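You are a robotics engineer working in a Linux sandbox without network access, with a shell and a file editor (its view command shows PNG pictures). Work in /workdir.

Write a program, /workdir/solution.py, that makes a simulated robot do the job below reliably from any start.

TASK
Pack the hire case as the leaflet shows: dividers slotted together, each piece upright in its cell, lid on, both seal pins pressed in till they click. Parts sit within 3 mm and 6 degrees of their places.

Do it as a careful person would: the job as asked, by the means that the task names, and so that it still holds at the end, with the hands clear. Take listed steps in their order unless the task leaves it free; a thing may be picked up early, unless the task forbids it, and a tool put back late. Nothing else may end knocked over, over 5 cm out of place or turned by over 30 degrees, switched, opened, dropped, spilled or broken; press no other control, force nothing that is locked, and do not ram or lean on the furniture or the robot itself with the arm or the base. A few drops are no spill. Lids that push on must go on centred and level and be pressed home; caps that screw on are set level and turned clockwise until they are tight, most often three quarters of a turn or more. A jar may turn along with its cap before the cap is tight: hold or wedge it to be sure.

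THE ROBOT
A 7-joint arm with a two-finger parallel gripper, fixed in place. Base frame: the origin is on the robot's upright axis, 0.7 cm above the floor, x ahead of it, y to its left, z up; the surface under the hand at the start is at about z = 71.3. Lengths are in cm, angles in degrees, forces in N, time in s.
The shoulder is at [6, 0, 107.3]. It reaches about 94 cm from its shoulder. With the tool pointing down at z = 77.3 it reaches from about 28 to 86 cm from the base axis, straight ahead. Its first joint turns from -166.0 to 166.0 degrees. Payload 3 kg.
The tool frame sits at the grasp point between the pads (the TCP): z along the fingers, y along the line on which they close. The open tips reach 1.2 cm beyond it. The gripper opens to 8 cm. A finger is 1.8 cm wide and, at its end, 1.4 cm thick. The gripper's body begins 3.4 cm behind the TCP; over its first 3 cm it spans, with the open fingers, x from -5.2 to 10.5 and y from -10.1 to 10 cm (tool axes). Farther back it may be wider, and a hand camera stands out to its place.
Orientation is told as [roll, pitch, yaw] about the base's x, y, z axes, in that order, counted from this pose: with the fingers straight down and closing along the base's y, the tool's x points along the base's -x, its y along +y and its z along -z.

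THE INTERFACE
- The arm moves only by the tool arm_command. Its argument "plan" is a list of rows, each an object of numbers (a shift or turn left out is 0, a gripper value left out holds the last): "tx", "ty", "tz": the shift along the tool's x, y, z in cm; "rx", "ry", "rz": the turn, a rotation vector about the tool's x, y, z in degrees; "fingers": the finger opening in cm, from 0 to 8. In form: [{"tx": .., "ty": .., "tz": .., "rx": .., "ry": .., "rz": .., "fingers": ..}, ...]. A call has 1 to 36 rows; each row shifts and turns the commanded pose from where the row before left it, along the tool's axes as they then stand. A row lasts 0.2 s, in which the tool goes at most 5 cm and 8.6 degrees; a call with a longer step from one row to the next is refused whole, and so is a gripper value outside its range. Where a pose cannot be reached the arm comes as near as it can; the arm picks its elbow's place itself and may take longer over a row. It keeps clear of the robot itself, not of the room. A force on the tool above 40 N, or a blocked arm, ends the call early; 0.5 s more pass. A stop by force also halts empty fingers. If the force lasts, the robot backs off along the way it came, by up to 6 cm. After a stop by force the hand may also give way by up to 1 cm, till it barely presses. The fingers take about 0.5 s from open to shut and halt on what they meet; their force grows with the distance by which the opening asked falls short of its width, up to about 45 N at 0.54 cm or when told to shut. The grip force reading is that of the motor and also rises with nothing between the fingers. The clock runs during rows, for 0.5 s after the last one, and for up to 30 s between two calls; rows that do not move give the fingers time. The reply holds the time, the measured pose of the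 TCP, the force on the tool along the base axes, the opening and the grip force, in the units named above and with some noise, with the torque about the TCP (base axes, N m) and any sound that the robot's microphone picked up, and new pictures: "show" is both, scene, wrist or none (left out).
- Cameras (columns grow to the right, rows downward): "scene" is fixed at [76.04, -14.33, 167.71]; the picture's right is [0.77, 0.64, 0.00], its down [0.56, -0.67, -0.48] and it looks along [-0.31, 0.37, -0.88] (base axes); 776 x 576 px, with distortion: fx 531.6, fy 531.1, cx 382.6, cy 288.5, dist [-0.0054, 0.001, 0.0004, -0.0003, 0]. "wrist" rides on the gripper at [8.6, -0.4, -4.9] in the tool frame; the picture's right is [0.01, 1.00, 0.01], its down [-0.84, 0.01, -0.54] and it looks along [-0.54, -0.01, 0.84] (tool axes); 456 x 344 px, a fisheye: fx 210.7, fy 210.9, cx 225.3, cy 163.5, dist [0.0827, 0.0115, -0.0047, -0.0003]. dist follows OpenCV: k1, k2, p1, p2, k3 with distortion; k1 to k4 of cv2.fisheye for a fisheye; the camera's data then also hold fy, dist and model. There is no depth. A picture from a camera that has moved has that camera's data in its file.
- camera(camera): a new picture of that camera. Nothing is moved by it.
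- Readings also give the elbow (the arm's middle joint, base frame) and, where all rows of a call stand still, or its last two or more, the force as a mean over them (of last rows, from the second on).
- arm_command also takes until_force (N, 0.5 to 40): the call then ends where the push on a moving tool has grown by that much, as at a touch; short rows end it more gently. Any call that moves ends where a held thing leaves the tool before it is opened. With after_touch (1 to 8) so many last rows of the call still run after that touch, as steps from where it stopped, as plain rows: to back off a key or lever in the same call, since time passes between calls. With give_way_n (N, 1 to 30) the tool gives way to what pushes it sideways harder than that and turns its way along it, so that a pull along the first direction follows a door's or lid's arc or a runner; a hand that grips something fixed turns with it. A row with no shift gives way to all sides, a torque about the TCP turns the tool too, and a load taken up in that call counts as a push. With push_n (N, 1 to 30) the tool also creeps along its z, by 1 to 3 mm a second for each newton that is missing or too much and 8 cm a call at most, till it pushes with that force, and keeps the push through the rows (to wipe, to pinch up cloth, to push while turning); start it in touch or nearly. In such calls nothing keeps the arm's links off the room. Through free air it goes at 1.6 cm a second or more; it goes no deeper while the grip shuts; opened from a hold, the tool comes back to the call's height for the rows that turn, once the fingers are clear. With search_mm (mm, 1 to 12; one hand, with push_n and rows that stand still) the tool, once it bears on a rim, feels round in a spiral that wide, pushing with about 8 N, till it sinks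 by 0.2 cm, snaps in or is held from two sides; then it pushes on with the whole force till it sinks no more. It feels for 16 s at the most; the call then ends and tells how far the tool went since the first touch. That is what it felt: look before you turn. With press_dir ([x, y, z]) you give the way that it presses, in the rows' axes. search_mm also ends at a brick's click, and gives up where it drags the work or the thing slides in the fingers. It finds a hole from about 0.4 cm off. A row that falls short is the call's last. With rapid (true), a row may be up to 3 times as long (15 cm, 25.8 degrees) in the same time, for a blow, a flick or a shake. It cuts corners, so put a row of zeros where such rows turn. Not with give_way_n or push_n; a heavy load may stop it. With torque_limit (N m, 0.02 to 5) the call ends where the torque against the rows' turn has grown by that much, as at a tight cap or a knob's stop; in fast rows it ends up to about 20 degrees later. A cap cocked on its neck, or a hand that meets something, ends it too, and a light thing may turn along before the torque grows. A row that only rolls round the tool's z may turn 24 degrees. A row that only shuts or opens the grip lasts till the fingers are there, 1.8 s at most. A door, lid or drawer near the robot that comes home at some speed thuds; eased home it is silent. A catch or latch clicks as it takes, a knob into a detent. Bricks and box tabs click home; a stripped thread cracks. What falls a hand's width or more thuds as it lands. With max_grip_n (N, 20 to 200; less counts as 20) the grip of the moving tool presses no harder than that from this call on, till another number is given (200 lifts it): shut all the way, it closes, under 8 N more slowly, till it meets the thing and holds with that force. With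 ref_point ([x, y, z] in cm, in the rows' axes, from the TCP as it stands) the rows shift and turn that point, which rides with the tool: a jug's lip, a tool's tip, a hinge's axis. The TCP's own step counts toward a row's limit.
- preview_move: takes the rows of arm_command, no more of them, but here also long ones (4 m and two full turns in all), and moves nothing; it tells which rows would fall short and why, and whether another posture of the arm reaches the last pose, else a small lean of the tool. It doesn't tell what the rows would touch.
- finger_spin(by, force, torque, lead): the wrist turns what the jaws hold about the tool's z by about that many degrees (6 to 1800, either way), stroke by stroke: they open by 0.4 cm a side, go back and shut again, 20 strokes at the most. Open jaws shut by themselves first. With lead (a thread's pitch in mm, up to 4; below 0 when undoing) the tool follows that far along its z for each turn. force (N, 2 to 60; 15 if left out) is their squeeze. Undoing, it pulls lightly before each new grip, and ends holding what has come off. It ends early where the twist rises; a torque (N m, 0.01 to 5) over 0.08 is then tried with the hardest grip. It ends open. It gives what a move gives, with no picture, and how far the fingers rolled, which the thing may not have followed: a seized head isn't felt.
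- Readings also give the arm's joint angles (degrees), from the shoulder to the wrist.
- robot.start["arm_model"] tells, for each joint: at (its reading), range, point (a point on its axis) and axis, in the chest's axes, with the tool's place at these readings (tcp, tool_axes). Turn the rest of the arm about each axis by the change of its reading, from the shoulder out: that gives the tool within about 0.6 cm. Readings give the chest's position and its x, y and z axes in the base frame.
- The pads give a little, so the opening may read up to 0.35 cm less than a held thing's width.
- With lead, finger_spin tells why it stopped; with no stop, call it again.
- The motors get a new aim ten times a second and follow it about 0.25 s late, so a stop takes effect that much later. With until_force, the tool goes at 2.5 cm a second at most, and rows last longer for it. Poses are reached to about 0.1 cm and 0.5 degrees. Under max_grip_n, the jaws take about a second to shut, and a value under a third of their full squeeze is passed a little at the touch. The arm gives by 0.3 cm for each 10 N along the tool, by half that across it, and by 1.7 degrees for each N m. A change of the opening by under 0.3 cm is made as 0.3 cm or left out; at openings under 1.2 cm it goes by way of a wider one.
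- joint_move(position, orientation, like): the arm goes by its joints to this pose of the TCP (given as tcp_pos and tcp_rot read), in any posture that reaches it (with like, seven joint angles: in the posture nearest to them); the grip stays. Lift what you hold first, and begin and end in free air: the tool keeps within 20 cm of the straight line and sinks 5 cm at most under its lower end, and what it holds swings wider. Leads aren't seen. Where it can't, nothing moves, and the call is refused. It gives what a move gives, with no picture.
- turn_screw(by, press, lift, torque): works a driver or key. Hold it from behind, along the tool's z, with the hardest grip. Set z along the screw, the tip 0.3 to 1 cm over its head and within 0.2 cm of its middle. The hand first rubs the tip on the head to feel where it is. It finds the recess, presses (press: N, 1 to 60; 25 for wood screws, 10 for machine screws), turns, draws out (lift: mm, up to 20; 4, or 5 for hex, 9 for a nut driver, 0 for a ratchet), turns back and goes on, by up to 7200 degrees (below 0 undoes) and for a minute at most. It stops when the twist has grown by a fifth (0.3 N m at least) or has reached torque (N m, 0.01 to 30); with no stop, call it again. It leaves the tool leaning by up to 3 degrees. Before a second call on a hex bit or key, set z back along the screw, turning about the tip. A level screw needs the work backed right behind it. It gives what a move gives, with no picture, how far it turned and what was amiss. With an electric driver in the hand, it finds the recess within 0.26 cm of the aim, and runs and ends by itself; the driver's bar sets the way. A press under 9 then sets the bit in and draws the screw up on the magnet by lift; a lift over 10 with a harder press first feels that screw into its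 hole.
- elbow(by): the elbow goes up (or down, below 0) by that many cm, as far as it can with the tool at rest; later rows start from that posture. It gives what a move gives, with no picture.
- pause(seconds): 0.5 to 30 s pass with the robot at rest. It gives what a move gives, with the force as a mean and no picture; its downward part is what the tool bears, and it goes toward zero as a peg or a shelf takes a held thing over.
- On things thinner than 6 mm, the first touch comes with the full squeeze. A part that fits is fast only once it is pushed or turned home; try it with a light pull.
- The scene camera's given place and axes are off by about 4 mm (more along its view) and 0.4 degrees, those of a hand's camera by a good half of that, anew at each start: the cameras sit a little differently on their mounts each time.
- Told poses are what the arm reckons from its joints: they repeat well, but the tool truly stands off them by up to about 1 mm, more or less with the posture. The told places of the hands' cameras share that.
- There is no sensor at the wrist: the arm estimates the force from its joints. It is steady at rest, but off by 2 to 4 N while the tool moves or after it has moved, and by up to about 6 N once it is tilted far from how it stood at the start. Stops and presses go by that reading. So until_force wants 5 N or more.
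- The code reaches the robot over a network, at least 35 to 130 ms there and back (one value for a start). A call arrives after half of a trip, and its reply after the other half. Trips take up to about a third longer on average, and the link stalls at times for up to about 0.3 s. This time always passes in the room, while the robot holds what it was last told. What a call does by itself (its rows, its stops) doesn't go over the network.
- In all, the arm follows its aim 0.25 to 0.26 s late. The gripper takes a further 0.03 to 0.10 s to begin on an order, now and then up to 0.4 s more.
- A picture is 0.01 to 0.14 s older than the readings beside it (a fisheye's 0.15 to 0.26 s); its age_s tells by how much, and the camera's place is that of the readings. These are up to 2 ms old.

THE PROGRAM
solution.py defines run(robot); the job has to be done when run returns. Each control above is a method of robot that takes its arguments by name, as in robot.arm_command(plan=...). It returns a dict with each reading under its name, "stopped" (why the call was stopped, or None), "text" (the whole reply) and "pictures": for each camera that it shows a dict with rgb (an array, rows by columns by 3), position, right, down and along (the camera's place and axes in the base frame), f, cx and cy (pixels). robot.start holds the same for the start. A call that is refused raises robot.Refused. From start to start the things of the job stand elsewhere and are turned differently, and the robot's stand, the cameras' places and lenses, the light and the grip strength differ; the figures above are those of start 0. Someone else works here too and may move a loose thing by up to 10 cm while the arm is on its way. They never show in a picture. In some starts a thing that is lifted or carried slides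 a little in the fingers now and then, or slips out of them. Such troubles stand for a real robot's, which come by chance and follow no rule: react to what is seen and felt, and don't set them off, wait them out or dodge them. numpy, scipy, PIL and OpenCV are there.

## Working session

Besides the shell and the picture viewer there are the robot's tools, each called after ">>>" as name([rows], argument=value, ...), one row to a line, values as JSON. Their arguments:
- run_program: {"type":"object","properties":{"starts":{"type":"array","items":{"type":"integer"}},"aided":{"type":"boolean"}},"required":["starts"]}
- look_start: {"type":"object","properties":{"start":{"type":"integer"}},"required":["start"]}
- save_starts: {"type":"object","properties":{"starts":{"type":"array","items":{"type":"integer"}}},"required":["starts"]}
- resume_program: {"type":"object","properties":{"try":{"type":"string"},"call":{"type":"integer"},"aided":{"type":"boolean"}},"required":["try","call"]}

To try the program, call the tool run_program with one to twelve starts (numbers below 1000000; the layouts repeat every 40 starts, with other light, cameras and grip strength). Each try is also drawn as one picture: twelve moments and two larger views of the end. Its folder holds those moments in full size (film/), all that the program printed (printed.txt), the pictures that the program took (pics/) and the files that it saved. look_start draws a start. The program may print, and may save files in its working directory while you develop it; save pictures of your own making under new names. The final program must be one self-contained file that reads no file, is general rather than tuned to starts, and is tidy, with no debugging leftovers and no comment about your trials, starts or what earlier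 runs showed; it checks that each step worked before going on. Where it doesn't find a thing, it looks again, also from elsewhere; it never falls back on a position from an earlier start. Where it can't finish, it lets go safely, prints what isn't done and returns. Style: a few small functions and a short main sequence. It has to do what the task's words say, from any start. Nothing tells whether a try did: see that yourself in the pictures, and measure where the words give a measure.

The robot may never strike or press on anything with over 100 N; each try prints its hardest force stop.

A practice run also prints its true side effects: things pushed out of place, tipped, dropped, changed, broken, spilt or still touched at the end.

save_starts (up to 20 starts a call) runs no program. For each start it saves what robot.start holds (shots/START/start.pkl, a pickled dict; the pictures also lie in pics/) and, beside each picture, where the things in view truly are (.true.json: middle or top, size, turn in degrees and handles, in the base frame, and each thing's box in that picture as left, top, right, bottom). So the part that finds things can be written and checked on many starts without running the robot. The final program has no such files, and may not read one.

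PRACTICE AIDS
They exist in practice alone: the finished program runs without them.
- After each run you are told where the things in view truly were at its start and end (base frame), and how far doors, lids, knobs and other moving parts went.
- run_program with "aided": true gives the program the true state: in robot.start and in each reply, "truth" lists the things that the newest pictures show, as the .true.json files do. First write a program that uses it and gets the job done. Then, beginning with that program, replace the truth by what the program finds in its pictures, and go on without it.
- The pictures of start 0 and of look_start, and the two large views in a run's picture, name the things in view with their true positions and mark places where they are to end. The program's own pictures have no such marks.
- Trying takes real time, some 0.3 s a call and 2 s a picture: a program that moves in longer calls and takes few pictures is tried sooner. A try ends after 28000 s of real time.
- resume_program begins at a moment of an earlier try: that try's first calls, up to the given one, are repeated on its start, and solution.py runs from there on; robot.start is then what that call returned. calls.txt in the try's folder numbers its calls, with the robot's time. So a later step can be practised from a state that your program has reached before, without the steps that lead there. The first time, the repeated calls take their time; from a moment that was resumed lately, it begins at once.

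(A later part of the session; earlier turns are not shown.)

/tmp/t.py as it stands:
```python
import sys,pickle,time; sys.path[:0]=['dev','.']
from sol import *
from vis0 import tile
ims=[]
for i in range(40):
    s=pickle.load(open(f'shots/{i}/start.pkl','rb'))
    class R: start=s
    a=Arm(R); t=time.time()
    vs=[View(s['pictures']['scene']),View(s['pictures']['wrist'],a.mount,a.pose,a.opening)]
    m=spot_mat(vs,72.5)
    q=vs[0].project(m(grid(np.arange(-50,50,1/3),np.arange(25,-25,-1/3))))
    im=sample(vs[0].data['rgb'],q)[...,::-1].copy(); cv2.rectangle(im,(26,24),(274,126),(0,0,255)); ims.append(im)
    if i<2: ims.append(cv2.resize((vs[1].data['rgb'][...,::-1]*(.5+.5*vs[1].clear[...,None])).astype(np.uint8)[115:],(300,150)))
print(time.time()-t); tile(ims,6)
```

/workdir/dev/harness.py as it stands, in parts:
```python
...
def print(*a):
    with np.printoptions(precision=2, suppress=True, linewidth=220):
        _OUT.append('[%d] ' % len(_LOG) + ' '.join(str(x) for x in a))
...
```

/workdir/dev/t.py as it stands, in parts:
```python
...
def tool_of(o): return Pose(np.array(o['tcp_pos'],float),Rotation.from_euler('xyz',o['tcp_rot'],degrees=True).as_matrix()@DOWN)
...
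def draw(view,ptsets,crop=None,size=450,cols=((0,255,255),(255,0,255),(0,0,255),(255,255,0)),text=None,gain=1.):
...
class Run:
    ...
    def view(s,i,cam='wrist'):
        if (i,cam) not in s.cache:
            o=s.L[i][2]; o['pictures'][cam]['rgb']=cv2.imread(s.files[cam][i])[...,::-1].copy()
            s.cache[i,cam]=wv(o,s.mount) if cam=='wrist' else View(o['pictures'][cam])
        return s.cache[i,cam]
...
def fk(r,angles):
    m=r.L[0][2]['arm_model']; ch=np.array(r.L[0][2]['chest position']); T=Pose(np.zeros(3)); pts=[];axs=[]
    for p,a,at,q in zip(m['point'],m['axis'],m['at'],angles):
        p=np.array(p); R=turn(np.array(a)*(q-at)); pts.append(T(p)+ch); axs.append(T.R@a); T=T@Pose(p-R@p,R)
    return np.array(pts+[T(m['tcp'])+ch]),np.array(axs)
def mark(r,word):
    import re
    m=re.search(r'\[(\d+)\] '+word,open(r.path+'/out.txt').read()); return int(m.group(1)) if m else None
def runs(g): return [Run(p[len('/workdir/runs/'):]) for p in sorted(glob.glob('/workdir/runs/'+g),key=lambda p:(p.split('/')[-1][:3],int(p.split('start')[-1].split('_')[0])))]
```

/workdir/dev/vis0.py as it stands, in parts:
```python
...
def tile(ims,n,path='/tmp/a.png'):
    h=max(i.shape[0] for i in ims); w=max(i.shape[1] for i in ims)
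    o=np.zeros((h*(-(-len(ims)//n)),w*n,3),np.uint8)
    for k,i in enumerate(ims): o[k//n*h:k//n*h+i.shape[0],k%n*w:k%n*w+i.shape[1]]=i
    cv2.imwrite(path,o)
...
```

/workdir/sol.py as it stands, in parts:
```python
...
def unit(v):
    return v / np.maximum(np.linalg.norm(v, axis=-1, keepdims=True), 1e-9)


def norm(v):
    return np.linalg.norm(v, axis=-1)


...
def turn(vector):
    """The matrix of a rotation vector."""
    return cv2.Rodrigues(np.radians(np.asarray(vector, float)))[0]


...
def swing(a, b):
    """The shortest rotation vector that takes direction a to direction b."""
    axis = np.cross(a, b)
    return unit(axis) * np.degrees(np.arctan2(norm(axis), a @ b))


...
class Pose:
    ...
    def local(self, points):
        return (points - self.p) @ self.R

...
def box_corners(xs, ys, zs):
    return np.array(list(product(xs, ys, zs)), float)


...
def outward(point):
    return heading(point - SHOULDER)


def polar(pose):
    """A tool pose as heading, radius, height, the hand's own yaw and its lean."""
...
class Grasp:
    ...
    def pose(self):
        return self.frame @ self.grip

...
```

```bash
cd /workdir && cat > /tmp/q.py <<'E'
exec(open('/workdir/dev/t.py').read())
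for r in runs('01[2-6]*'):
    for i,l in enumerate(r.L):
        s=l[2].get('stopped') or ''
        if 'left' in s:
            n=r.L[i+1][2] if i+1<len(r.L) else {}
            print(r.path[-11:],i,s[:70],l[3].split('/')[3:6],'z',round(l[2]['tcp_pos'][2]-r.case.p[2],1),'w',r.L[i-1][2].get('width'),l[2]['width'],n.get('width'),l[2].get('heard'))
E
python3 /tmp/q.py
```

```text
/012_start3 194 stopped in row 4: the held thing left the tool; the commanded pose is  ['look_from', 'follow'] z 15.0 w None 0.0 8.02 None
/015_start6 136 stopped in row 3: the held thing left the tool; the commanded pose is  ['take_cup', 'shift', 'follow'] z 7.1 w 4.59 1.8 7.41 None
/015_start6 316 stopped in row 5: the held thing left the tool; the commanded pose is  ['look_from', 'follow', '_command'] z 14.9 w None 1.8 7.41 None
/016_start3 112 stopped in row 4: the held thing left the tool; the commanded pose is  ['<genexpr>', 'insert_divider', 'look_from'] z 13.7 w 0.3 0.0 1.6 None
016_start21 163 stopped in row 4: the held thing left the tool; the commanded pose is  ['look_from', 'follow', '_command'] z 13.8 w None 1.79 7.29 None
016_start21 438 stopped in row 6: the held thing left the tool; the commanded pose is  ['look_from', 'follow', '_command'] z 14.9 w None 0.74 5.04 thud
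016_start21 454 stopped in row 15: the held thing left the tool; the commanded pose is ['take_pin', 'lay_out_pin', 'move_pin'] z 14.9 w None 0.8 3.7 thud
016_start27 219 stopped in row 4: the held thing left the tool; the commanded pose is  ['look_from', 'follow', '_command'] z 14.6 w None 3.04 1.67 None
016_start27 463 stopped in row 1: the held thing left the tool; the commanded pose is  ['look_from', 'follow', '_command'] z 5.2 w None 0.9 0.78 None
016_start27 500 stopped in row 6: the held thing left the tool; the commanded pose is  ['take_pin', 'lay_out_pin', 'move_pin'] z 2.8 w 1.95 0.96 0.74 None
016_start27 541 stopped in row 12: the held thing left the tool; the commanded pose is ['take_pin', 'lay_out_pin', 'move_pin'] z 14.9 w None 1.27 0.78 thud
016_start37 49 stopped in row 4: the held thing left the tool; the commanded pose is  ['<genexpr>', 'insert_divider', 'look_from'] z 13.0 w 0.27 0.0 0.82 None
```

```bash
cd /workdir && cat > /tmp/q.py <<'E'
exec(open('/workdir/dev/t.py').read())
def est(pose,el):
    along=pose.R[:,2]; fore=turn(outward(pose.p)*Z)@turn(el*Y)@X
    ax=unit(np.cross(fore,along))
    w=pose.p-20.7*along-8.8*np.cross(along,ax)
    return w,ax
rows=[]
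for r in runs('01[5-6]*'):
    for i,l in enumerate(r.L):
        o=l[2]
        if 'joint angles' in o:
            P=tool_of(o); le=norm(swing(-Z,P.R[:,2]))
            if le>27 and P.p[2]-r.case.p[2]<9:
                pts,axs=fk(r,o['joint angles'])
                rows.append((r,i,P,pts[5],axs[5]))
print(len(rows))
for el in (0,10,15,20,30,40):
    e=np.array([(*(est(P,el)[0]-w),*(est(P,el)[0]+12.5*est(P,el)[1]-w-12.5*a)) for r,i,P,w,a in rows]); print(el,np.abs(e).mean(0),np.abs(e).max(0))
seen=set()
for r,i,P,w,a in rows:
    key=(r.k,tuple((polar(P)[[1,4,5]]/8).round()))
    if key in seen: continue
    seen.add(key); W,A=est(P,15)
    print(r.k,i,polar(P)[[1,3,4,5]].round(),'true z',round(w[2]-r.case.p[2],1),round((w+12.5*a)[2]-r.case.p[2],1),'err',(W-w).round(1),(W+12.5*A-w-12.5*a).round(1))
E
python3 /tmp/q.py
```

```text
197
0 [3.042 2.317 4.039 2.514 8.349 4.541] [ 9.554  6.038 10.33   9.491 19.142 14.62 ]
10 [2.722 1.685 3.37  1.899 6.849 4.148] [ 9.151  5.463  9.484  9.731 17.145 14.521]
15 [2.534 1.378 3.011 1.667 6.054 3.896] [ 8.925  5.145  8.95   9.803 15.928 14.343]
20 [2.36  1.11  2.677 1.484 5.322 3.651] [ 8.614  4.798  8.321  9.818 14.535 14.036]
30 [2.077 0.808 2.123 1.325 4.166 3.229] [ 7.644  3.99   6.735  9.504 11.167 12.848]
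40 [1.793 0.74  1.661 1.402 3.267 2.784] [ 6.066  3.22   4.88   8.22   7.211 10.571]
4 181 [ 64. -42. -19. -21.] true z 25.6 19.9 err [-2.7  1.6 -1.4] [-0.8  5.9 -0.4]
4 340 [ 61. 111. -47. -18.] true z 24.9 18.4 err [-5.1  0.9 -5.1] [-0.3  9.6 -8.2]
4 348 [ 67. -93. -40.   2.] true z 25.8 18.6 err [-1.8  0.2 -1.4] [-1.   3.3 -2.1]
5 360 [ 62. 115. -45. -21.] true z 25.1 19.0 err [-5.7  1.  -5.7] [-0.6 10.7 -9.1]
5 368 [ 65. -91. -40.   1.] true z 25.0 17.4 err [-0.9  0.2 -0.7] [-0.3  1.7 -1. ]
5 404 [ 64. 102.  39.   8.] true z 26.6 33.3 err [ 0.4 -2.  -1.5] [-2.6 -3.4 -0.5]
19 308 [ 49.  67.  26. -11.] true z 28.5 33.9 err [-0.  -5.  -2.6] [-8.  -5.1 -2.3]
19 356 [ 59. 130. -38. -33.] true z 25.6 20.5 err [-7.3  1.  -7.5] [ -1.2  14.  -11.6]
19 365 [ 52. -98. -40.   5.] true z 24.9 17.1 err [ 0.1 -0.   0.1] [ 0.  -0.1  0.1]
19 420 [ 57. 116.  37.  17.] true z 27.9 32.7 err [ 0.1 -3.2 -1.8] [-4.5 -4.6  0.4]
10 373 [ 64. 127. -40. -30.] true z 25.1 18.9 err [-6.2  1.5 -6.7] [ 0.  12.6 -9.9]
10 382 [ 58. -97. -40.   5.] true z 24.9 17.1 err [-0.2  0.  -0.2] [-0.   0.3 -0.2]
10 419 [ 62. 113.  37.  16.] true z 27.9 33.0 err [ 0.1 -3.2 -1.8] [-4.5 -4.5  0.3]
12 217 [ 86.  31.  15. -24.] true z 22.9 26.7 err [ 0.  -0.2 -0. ] [-0.1 -0.2 -0.1]
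12 223 [ 60.  49.  21. -18.] true z 25.0 30.0 err [ 0.1 -0.2 -0.1] [-0.2 -0.4 -0.2]
12 241 [ 87. 178.  -7. -32.] true z 21.2 17.1 err [-1.5  2.5 -0.7] [1.4 4.8 1.3]
12 247 [ 61. 145. -26. -36.] true z 28.1 22.4 err [-8.4 -1.2 -8.2] [-9.2 15.4 -9.7]
12 361 [ 70. 122. -42. -27.] true z 24.2 16.9 err [-4.6  1.9 -5.4] [ 1.5 10.2 -7.5]
12 369 [ 67. -97. -40.   5.] true z 25.6 18.1 err [-0.9  0.4 -0.7] [-0.   1.8 -1.1]
12 420 [ 70. 109.  38.  13.] true z 26.8 33.3 err [ 0.2 -1.6 -1. ] [-2.2 -2.4 -0.1]
21 204 [ 86.  15.   7. -27.] true z 22.2 24.4 err [ 0.1 -0.2 -0. ] [-0.3 -0.3 -0.2]
21 210 [ 68. -30. -14. -24.] true z 23.7 19.7 err [-0.3  0.5 -0.2] [0.3 1.  0.1]
21 380 [ 70. 122. -43. -26.] true z 24.2 16.9 err [-4.4  2.2 -5.4] [ 2.  10.1 -7.6]
21 388 [ 66. -97. -40.   4.] true z 25.3 17.7 err [-0.5  0.3 -0.5] [ 0.1  1.2 -0.6]
21 463 [ 69. 139. -33. -38.] true z 23.8 16.0 err [-5.2  2.1 -6.5] [ 0.5 12.9 -7.5]
23 175 [ 88. 172. -12. -35.] true z 20.0 14.3 err [-1.1  2.5 -1.1] [1.9 4.7 0.8]
23 182 [ 64. -26.  20.  39.] true z 28.8 31.8 err [ 0.3 -1.1 -0.3] [-0.8 -1.7  0.7]
23 352 [ 66. 126. -40. -29.] true z 24.7 17.9 err [-5.3  2.1 -6.1] [ 1.6 11.5 -8.7]
23 360 [ 60. -94. -40.   3.] true z 24.9 17.2 err [-0.3  0.2 -0.3] [ 0.2  0.8 -0.4]
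23 430 [ 65. 113.  37.  16.] true z 27.8 32.8 err [-0.3 -3.2 -1.9] [-5.1 -4.   0.2]
27 406 [ 58. 128. -39. -31.] true z 25.5 20.1 err [-6.9  1.1 -7.2] [ -0.9  13.5 -11.1]
27 414 [ 52. -96. -40.   4.] true z 24.7 16.8 err [-0.1  0.  -0. ] [-0.   0.1 -0. ]
27 527 [ 58. 139. -33. -38.] true z 26.1 22.6 err [-8.9 -0.6 -8.9] [ -4.7  15.9 -14.3]
```

```bash
cd /workdir && grep -n "" runs/016_start23/out.txt | tail -32 | cut -c1-170; cat > /tmp/q.py <<'E'
exec(open('/workdir/dev/t.py').read())
r=Run('016_start23')
for i,l in enumerate(r.L):
    o=l[2]
    if 'joint angles' in o and i>340 and ('block' in (o.get('stopped') or '') or 'force' in (o.get('stopped') or '') or i in (351,352,353)):
        P=tool_of(o); pts,axs=fk(r,o['joint angles'])
        print(i,polar(P).round(),o['joint angles'],r.case.local(pts[5]).round(1),r.case.local(pts[5]+12.5*axs[5]).round(1),(o['stopped'] or '')[:60],l[3][-50:])
E
python3 /tmp/q.py
```

```text
68:[353]   relook [0.   0.01 0.  ] [0.34 0.   0.  ] 1.0
69:[359]   in hand [-0.07 -0.01 -0.01] [-0.01  0.71 -0.  ] 1.0 [ 45.63  59.99  79.02 -94.19 -39.79   2.92]
70:[362]   down [-0.07 -0.03  1.4 ] [ 0.08 -0.1  -0.3 ] 1.9
71:[365]   seen [0.04 0.02 1.51] 0.91
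72:[369]   pressed [ 0.06 -0.02 -0.04] snap
73:[373] pin [ -8.09 -22.63   0.42] -166 93 0.91
74:[374]   grasp [ 0.5  -0.01  0.57] [ 38.68  37.1   74.13 106.42   0.     0.  ] 2.0 1.6 0.0
75:[384]   down [-0.01  0.04 -0.01] [-0.04 -0.31  0.12] 1.92
76:[388] pin [28.06 -4.8   1.2 ] -179 90 1.0
77:[389]   relook [ 0.   -0.01 -0.01] [0.07 0.   0.  ] 1.0
78:[390] TROUBLE stopped in row 5: the arm was blocked (forearm on something outside); the commanded pose is now the measured one
79:[392]   seen [-0.21  0.08  1.12] 0.05
80:[396] pin [28.06 -4.8   1.25] -179 90 1.0
81:[397]   relook [ 0.   -0.   -0.02] [0.06 0.   0.  ] 1.0
82:[398] TROUBLE stopped in row 6: the arm was blocked (forearm on something outside); the commanded pose is now the measured one
83:[400]   seen [0.05 0.23 1.55] 0.11
84:[404] pin [28.07 -4.81  1.27] -179 90 1.0
85:[405]   relook [ 0.   -0.   -0.02] [0.25 0.   0.  ] 1.0
86:[407] TROUBLE stopped in row 2: the arm was blocked (forearm on something outside); the commanded pose is now the measured one
87:[409]   seen [0.14 0.42 1.57] 0.16
88:[413] pin [28.09 -4.77  1.2 ] -179 90 1.0
89:[414]   relook [ 0.   -0.05 -0.02] [0.48 0.   0.  ] 1.0
90:[416] TROUBLE stopped in row 4: the arm was blocked (forearm on something outside); the commanded pose is now the measured one
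91:[418]   seen [-0.09  0.33  1.12] 0.11
92:[422] pin [28.06 -4.81  1.24] -178 90 1.0
93:[423]   relook [ 0.    0.01 -0.01] [0.22 0.   0.  ] 0.98
94:[429]   in hand [-0.11 -0.01 -0.06] [-0.12  1.34 -0.  ] 1.0 [ 18.49  64.97  79.   112.94  36.74  15.55]
95:[432]   down [0.02 0.13 0.47] [-0.08  0.   -0.07] 1.9
96:[435]   seen [0.12 0.03 0.69] 1.0
97:[439]   pressed [ 0.04 -0.02 -0.03] snap
98:[440] The case is packed and sealed.
99:cpu 23 calls 444 pics 133
347 [  6.  67.  75.  37.  10. -13.] [-9.0, 47.8, 14.5, 105.1, 0.9, 16.1, -44.0] [ 22.9 -18.   19.9] [13.8 -9.7 22.3] stopped in row 4: the force on the tool changed by as much a ut_pin/move_pin/set_down/sink/feel/follow/_command
351 [  9.  66.  85.  98. -14.  -2.] [-0.4, 36.2, 13.0, 102.1, -31.2, 45.1, -73.8] [ 19.3 -11.8  32.2] [ 7.3 -9.8 29.3]  _pin/examine_pin/look_at/look_from/follow/_command
352 [  7.  66.  80. 126. -40. -29.] [16.9, 41.1, -4.1, 106.2, -85.3, 39.5, -45.0] [ 15.6 -12.4  24.7] [  9.9 -21.2  17.9]  rsist/bring_pin/take_pin/look_from/follow/_command
353 [  7.  66.  77. 126. -41. -29.] [17.3, 45.3, -4.5, 103.7, -86.8, 39.5, -42.6] [ 15.8 -11.9  21.9] [ 10.4 -21.2  15.4]  bring_pin/take_pin/take/lower/feel/follow/_command
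361 [ 46.  60.  79. -94. -40.   3.] [102.5, 58.8, -52.0, 107.8, 8.2, 44.5, 104.3] [-26.   -8.3  23.5] [-35.4 -11.1  15.8] stopped in row 11: the force on the tool changed by as much  rsist/bring_pin/set_down/sink/feel/follow/_command
368 [45. 60. 80. 86.  0. -0.] [53.1, 33.9, -7.8, 115.4, 8.4, 31.2, -91.9] [-14.2  -8.9  27.1] [-26.6  -8.2  27.1] stopped in row 23: the force on the tool changed by as much  /persist/pin_is_in/press/sink/feel/follow/_command
376 [ 39.  37.  74. 106.  -0.   0.] [54.6, 23.2, -6.4, 154.3, 41.7, 3.7, -138.0] [-13.8 -30.2  21.9] [-24.  -22.9  21.9] stopped in row 7: the force on the tool changed by as much a y_out_pin/move_pin/take/lower/feel/follow/_command
383 [  7.  67.  75. 126.   3.   1.] [32.8, 54.3, -30.1, 93.6, 40.1, 44.6, -150.1] [ 21.4 -10.7  22.8] [15.1  0.1 23.3] stopped in row 7: the force on the tool changed by as much a ut_pin/move_pin/set_down/sink/feel/follow/_command
389 [  7.  66.  80. 125. -40. -30.] [68.8, 70.1, -56.8, 114.1, 12.7, 8.0, -102.7] [ 10.4 -15.2  18. ] [  2.5 -12.3   8.7] stopped in row 5: the arm was blocked (forearm on something  bring_pin/take_pin/take/lower/feel/follow/_command
397 [  7.  66.  79. 126. -40. -30.] [68.1, 70.3, -56.2, 113.6, 9.9, 8.0, -100.6] [ 10.5 -15.2  17.6] [  2.6 -12.9   8.2] stopped in row 6: the arm was blocked (forearm on something  bring_pin/take_pin/take/lower/feel/follow/_command
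406 [  7.  66.  78. 126. -40. -30.] [67.2, 70.2, -55.6, 113.3, 6.0, 7.4, -96.9] [ 10.9 -15.3  17.3] [  2.9 -13.8   7.8] stopped in row 2: the arm was blocked (forearm on something  bring_pin/take_pin/take/lower/feel/follow/_command
415 [  7.  67.  76. 126. -41. -29.] [65.4, 72.0, -54.2, 110.5, 2.4, 8.0, -93.2] [ 11.3 -14.7  15.9] [  3.3 -14.1   6.3] stopped in row 4: the arm was blocked (forearm on something  bring_pin/take_pin/take/lower/feel/follow/_command
431 [ 19.  65.  78. 113.  37.  16.] [14.1, 54.0, -5.8, 79.7, 39.3, 75.0, -142.0] [23.3 -6.2 25.6] [17.6  3.8 30.5] stopped in row 18: the force on the tool changed by as much  rsist/bring_pin/set_down/sink/feel/follow/_command
438 [ 19.  65.  80. 112.  -0.   0.] [33.8, 41.1, -15.7, 103.3, 16.8, 38.0, -122.9] [10.  -8.  27.2] [-0.4 -0.9 27.2] stopped in row 19: the force on the tool changed by as much  /persist/pin_is_in/press/sink/feel/follow/_command
```

```bash
cd /workdir && cat > /tmp/q.py <<'E'
exec(open('/workdir/dev/t.py').read())
for r in runs('01[5-6]*'):
    J=[];low=[]
    for i,l in enumerate(r.L):
        o=l[2]
        if 'joint angles' in o:
            pts,axs=fk(r,o['joint angles']); z=min((pts[5]+12.5*axs[5])[2],pts[5][2])-r.case.p[2]
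            J.append((i,o['joint angles'][2],z,'look_at' in l[3],pts[3][2]-r.case.p[2]))
    J=np.array(J); k=J[:,2].argmin()
    print(r.k,'minz %.1f at %d j3 %.0f'%(J[k,2],J[k,0],J[k,1]),'elbow min %.0f'%J[:,4].min(),' j3:',' '.join('%d'%v for v in J[::12,1]))
E
python3 /tmp/q.py
```

```text
4 minz 14.1 at 342 j3 -16 elbow min 35  j3: 0 7 24 22 29 27 10 27 12 12 11 18 18 16 -29 11 10 11 13 15 14 17 13 12 37 6 -23 -40 -10 5 8 17
5 minz 14.4 at 398 j3 -19 elbow min 35  j3: 0 4 21 19 20 20 4 17 6 6 6 13 11 12 1 20 13 11 14 15 16 0 2 0 12 26 6 13 -22 21 -19 11
6 minz 22.2 at 14 j3 -5 elbow min 41  j3: 1 -5 8 0 -2 7 -13 3 -8 -10 -13 -19 -19 -9 -23 -33 -23 -26 -30 -145 -56 -49 -46 -43 -50 36 40 29 17 22 20
10 minz 22.2 at 14 j3 -1 elbow min 47  j3: 0 -1 14 7 -4
19 minz 11.1 at 414 j3 -57 elbow min 38  j3: 0 1 13 9 8 17 -4 2 0 1 0 10 11 10 5 6 0 1 0 1 6 3 12 45 34 27 1 -7 -17 -22 -21 -26 -2
22 minz 22.3 at 14 j3 -15 elbow min 40  j3: 1 -15 0 -4 -7 -16 -26 -4 -21 -21 -27 -11 -10 -12 -23 -41 -32
3 minz 22.3 at 14 j3 -2 elbow min 46  j3: -7 -1 12 4 6 14 -5 10 -1 23 6 -8 -5 -3 8
8 minz 22.3 at 14 j3 -1 elbow min 42  j3: 0 -1 16 12 16 15 3 -2 8
10 minz 7.1 at 414 j3 -53 elbow min 36  j3: 0 -1 3 7 -8 9 5 -9 -9 7 -5 -11 2 0 0 0 2 -1 -3 2 6 7 4 18 15 21 37 22 16 -55 -16 -55 3 -5
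12 minz 10.8 at 414 j3 -34 elbow min 33  j3: 0 8 26 24 28 28 9 25 10 10 5 15 15 15 22 15 15 38 9 1 15 12 11 6 4 12 14 0 -45 1 -4 -34 5
21 minz 10.4 at 434 j3 -37 elbow min 36  j3: 0 8 25 23 27 26 9 14 13 29 10 1 15 11 13 9 -28 5 4 5 5 19 12 11 23 26 28 30 9 -29 -12 4 -2 -36 -20 0 -40
22 minz 22.3 at 14 j3 -15 elbow min 39  j3: 1 -15 1 -4 -6 -13 -25 -4 -21 -21 -28 -12 -11 -12 -24 -43 -34
23 minz 5.4 at 424 j3 -53 elbow min 32  j3: 0 3 19 16 17 20 -3 12 0 0 -5 8 6 7 4 12 14 8 9 10 15 11 15 15 22 26 14 -45 -23 -31 -56 -54 -38 -22
24 minz 22.3 at 14 j3 -7 elbow min 48  j3: 0 -7 -5 -14 -13 -11 -9 -8
27 minz 9.8 at 459 j3 -58 elbow min 37  j3: 0 6 16 21 4 11 12 0 6 18 7 0 13 12 7 8 12 0 8 1 20 -1 8 16 15 19 24 18 35 39 25 -56 -27 -32 -39 -59 -14 -8 -7 -2 -15 -13 -5 7 14
37 minz 22.3 at 14 j3 -4 elbow min 44  j3: 0 -4 11 7 12 0 -12
```

```bash
cd /workdir && cat > /tmp/q.py <<'E'
exec(open('/workdir/dev/t.py').read())
ims=[]
for r in runs('017*'):
    i=mark(r,'DROP')
    if not i: continue
    js=[j for j in r.idx if j>=i][:7]; v=r.view(js[5]); s=r.scale
    ims.append(draw(v,[],crop=r.case(s*box_corners((-40,-20),(-20,-7),(0,4))),size=400,text=r.k,gain=1.2))
tile(ims,4)
E
python3 /tmp/q.py; grep -h DROP runs/017*/out.txt
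```

```text
[68] DROP 2 6.6592651807860905
[49] DROP 1 7.410838933492528
[49] DROP 1 2.6534180534918828
[30] DROP 0 2.361030450392679
[87] DROP 3 3.50129273353003
[87] DROP 3 5.963535636732793
[68] DROP 2 2.6659469268738567
[87] DROP 3 3.9764378603653676
[49] DROP 1 5.7748530696966895
[30] DROP 0 2.7970603182392275
[30] DROP 0 6.96706009862266
```

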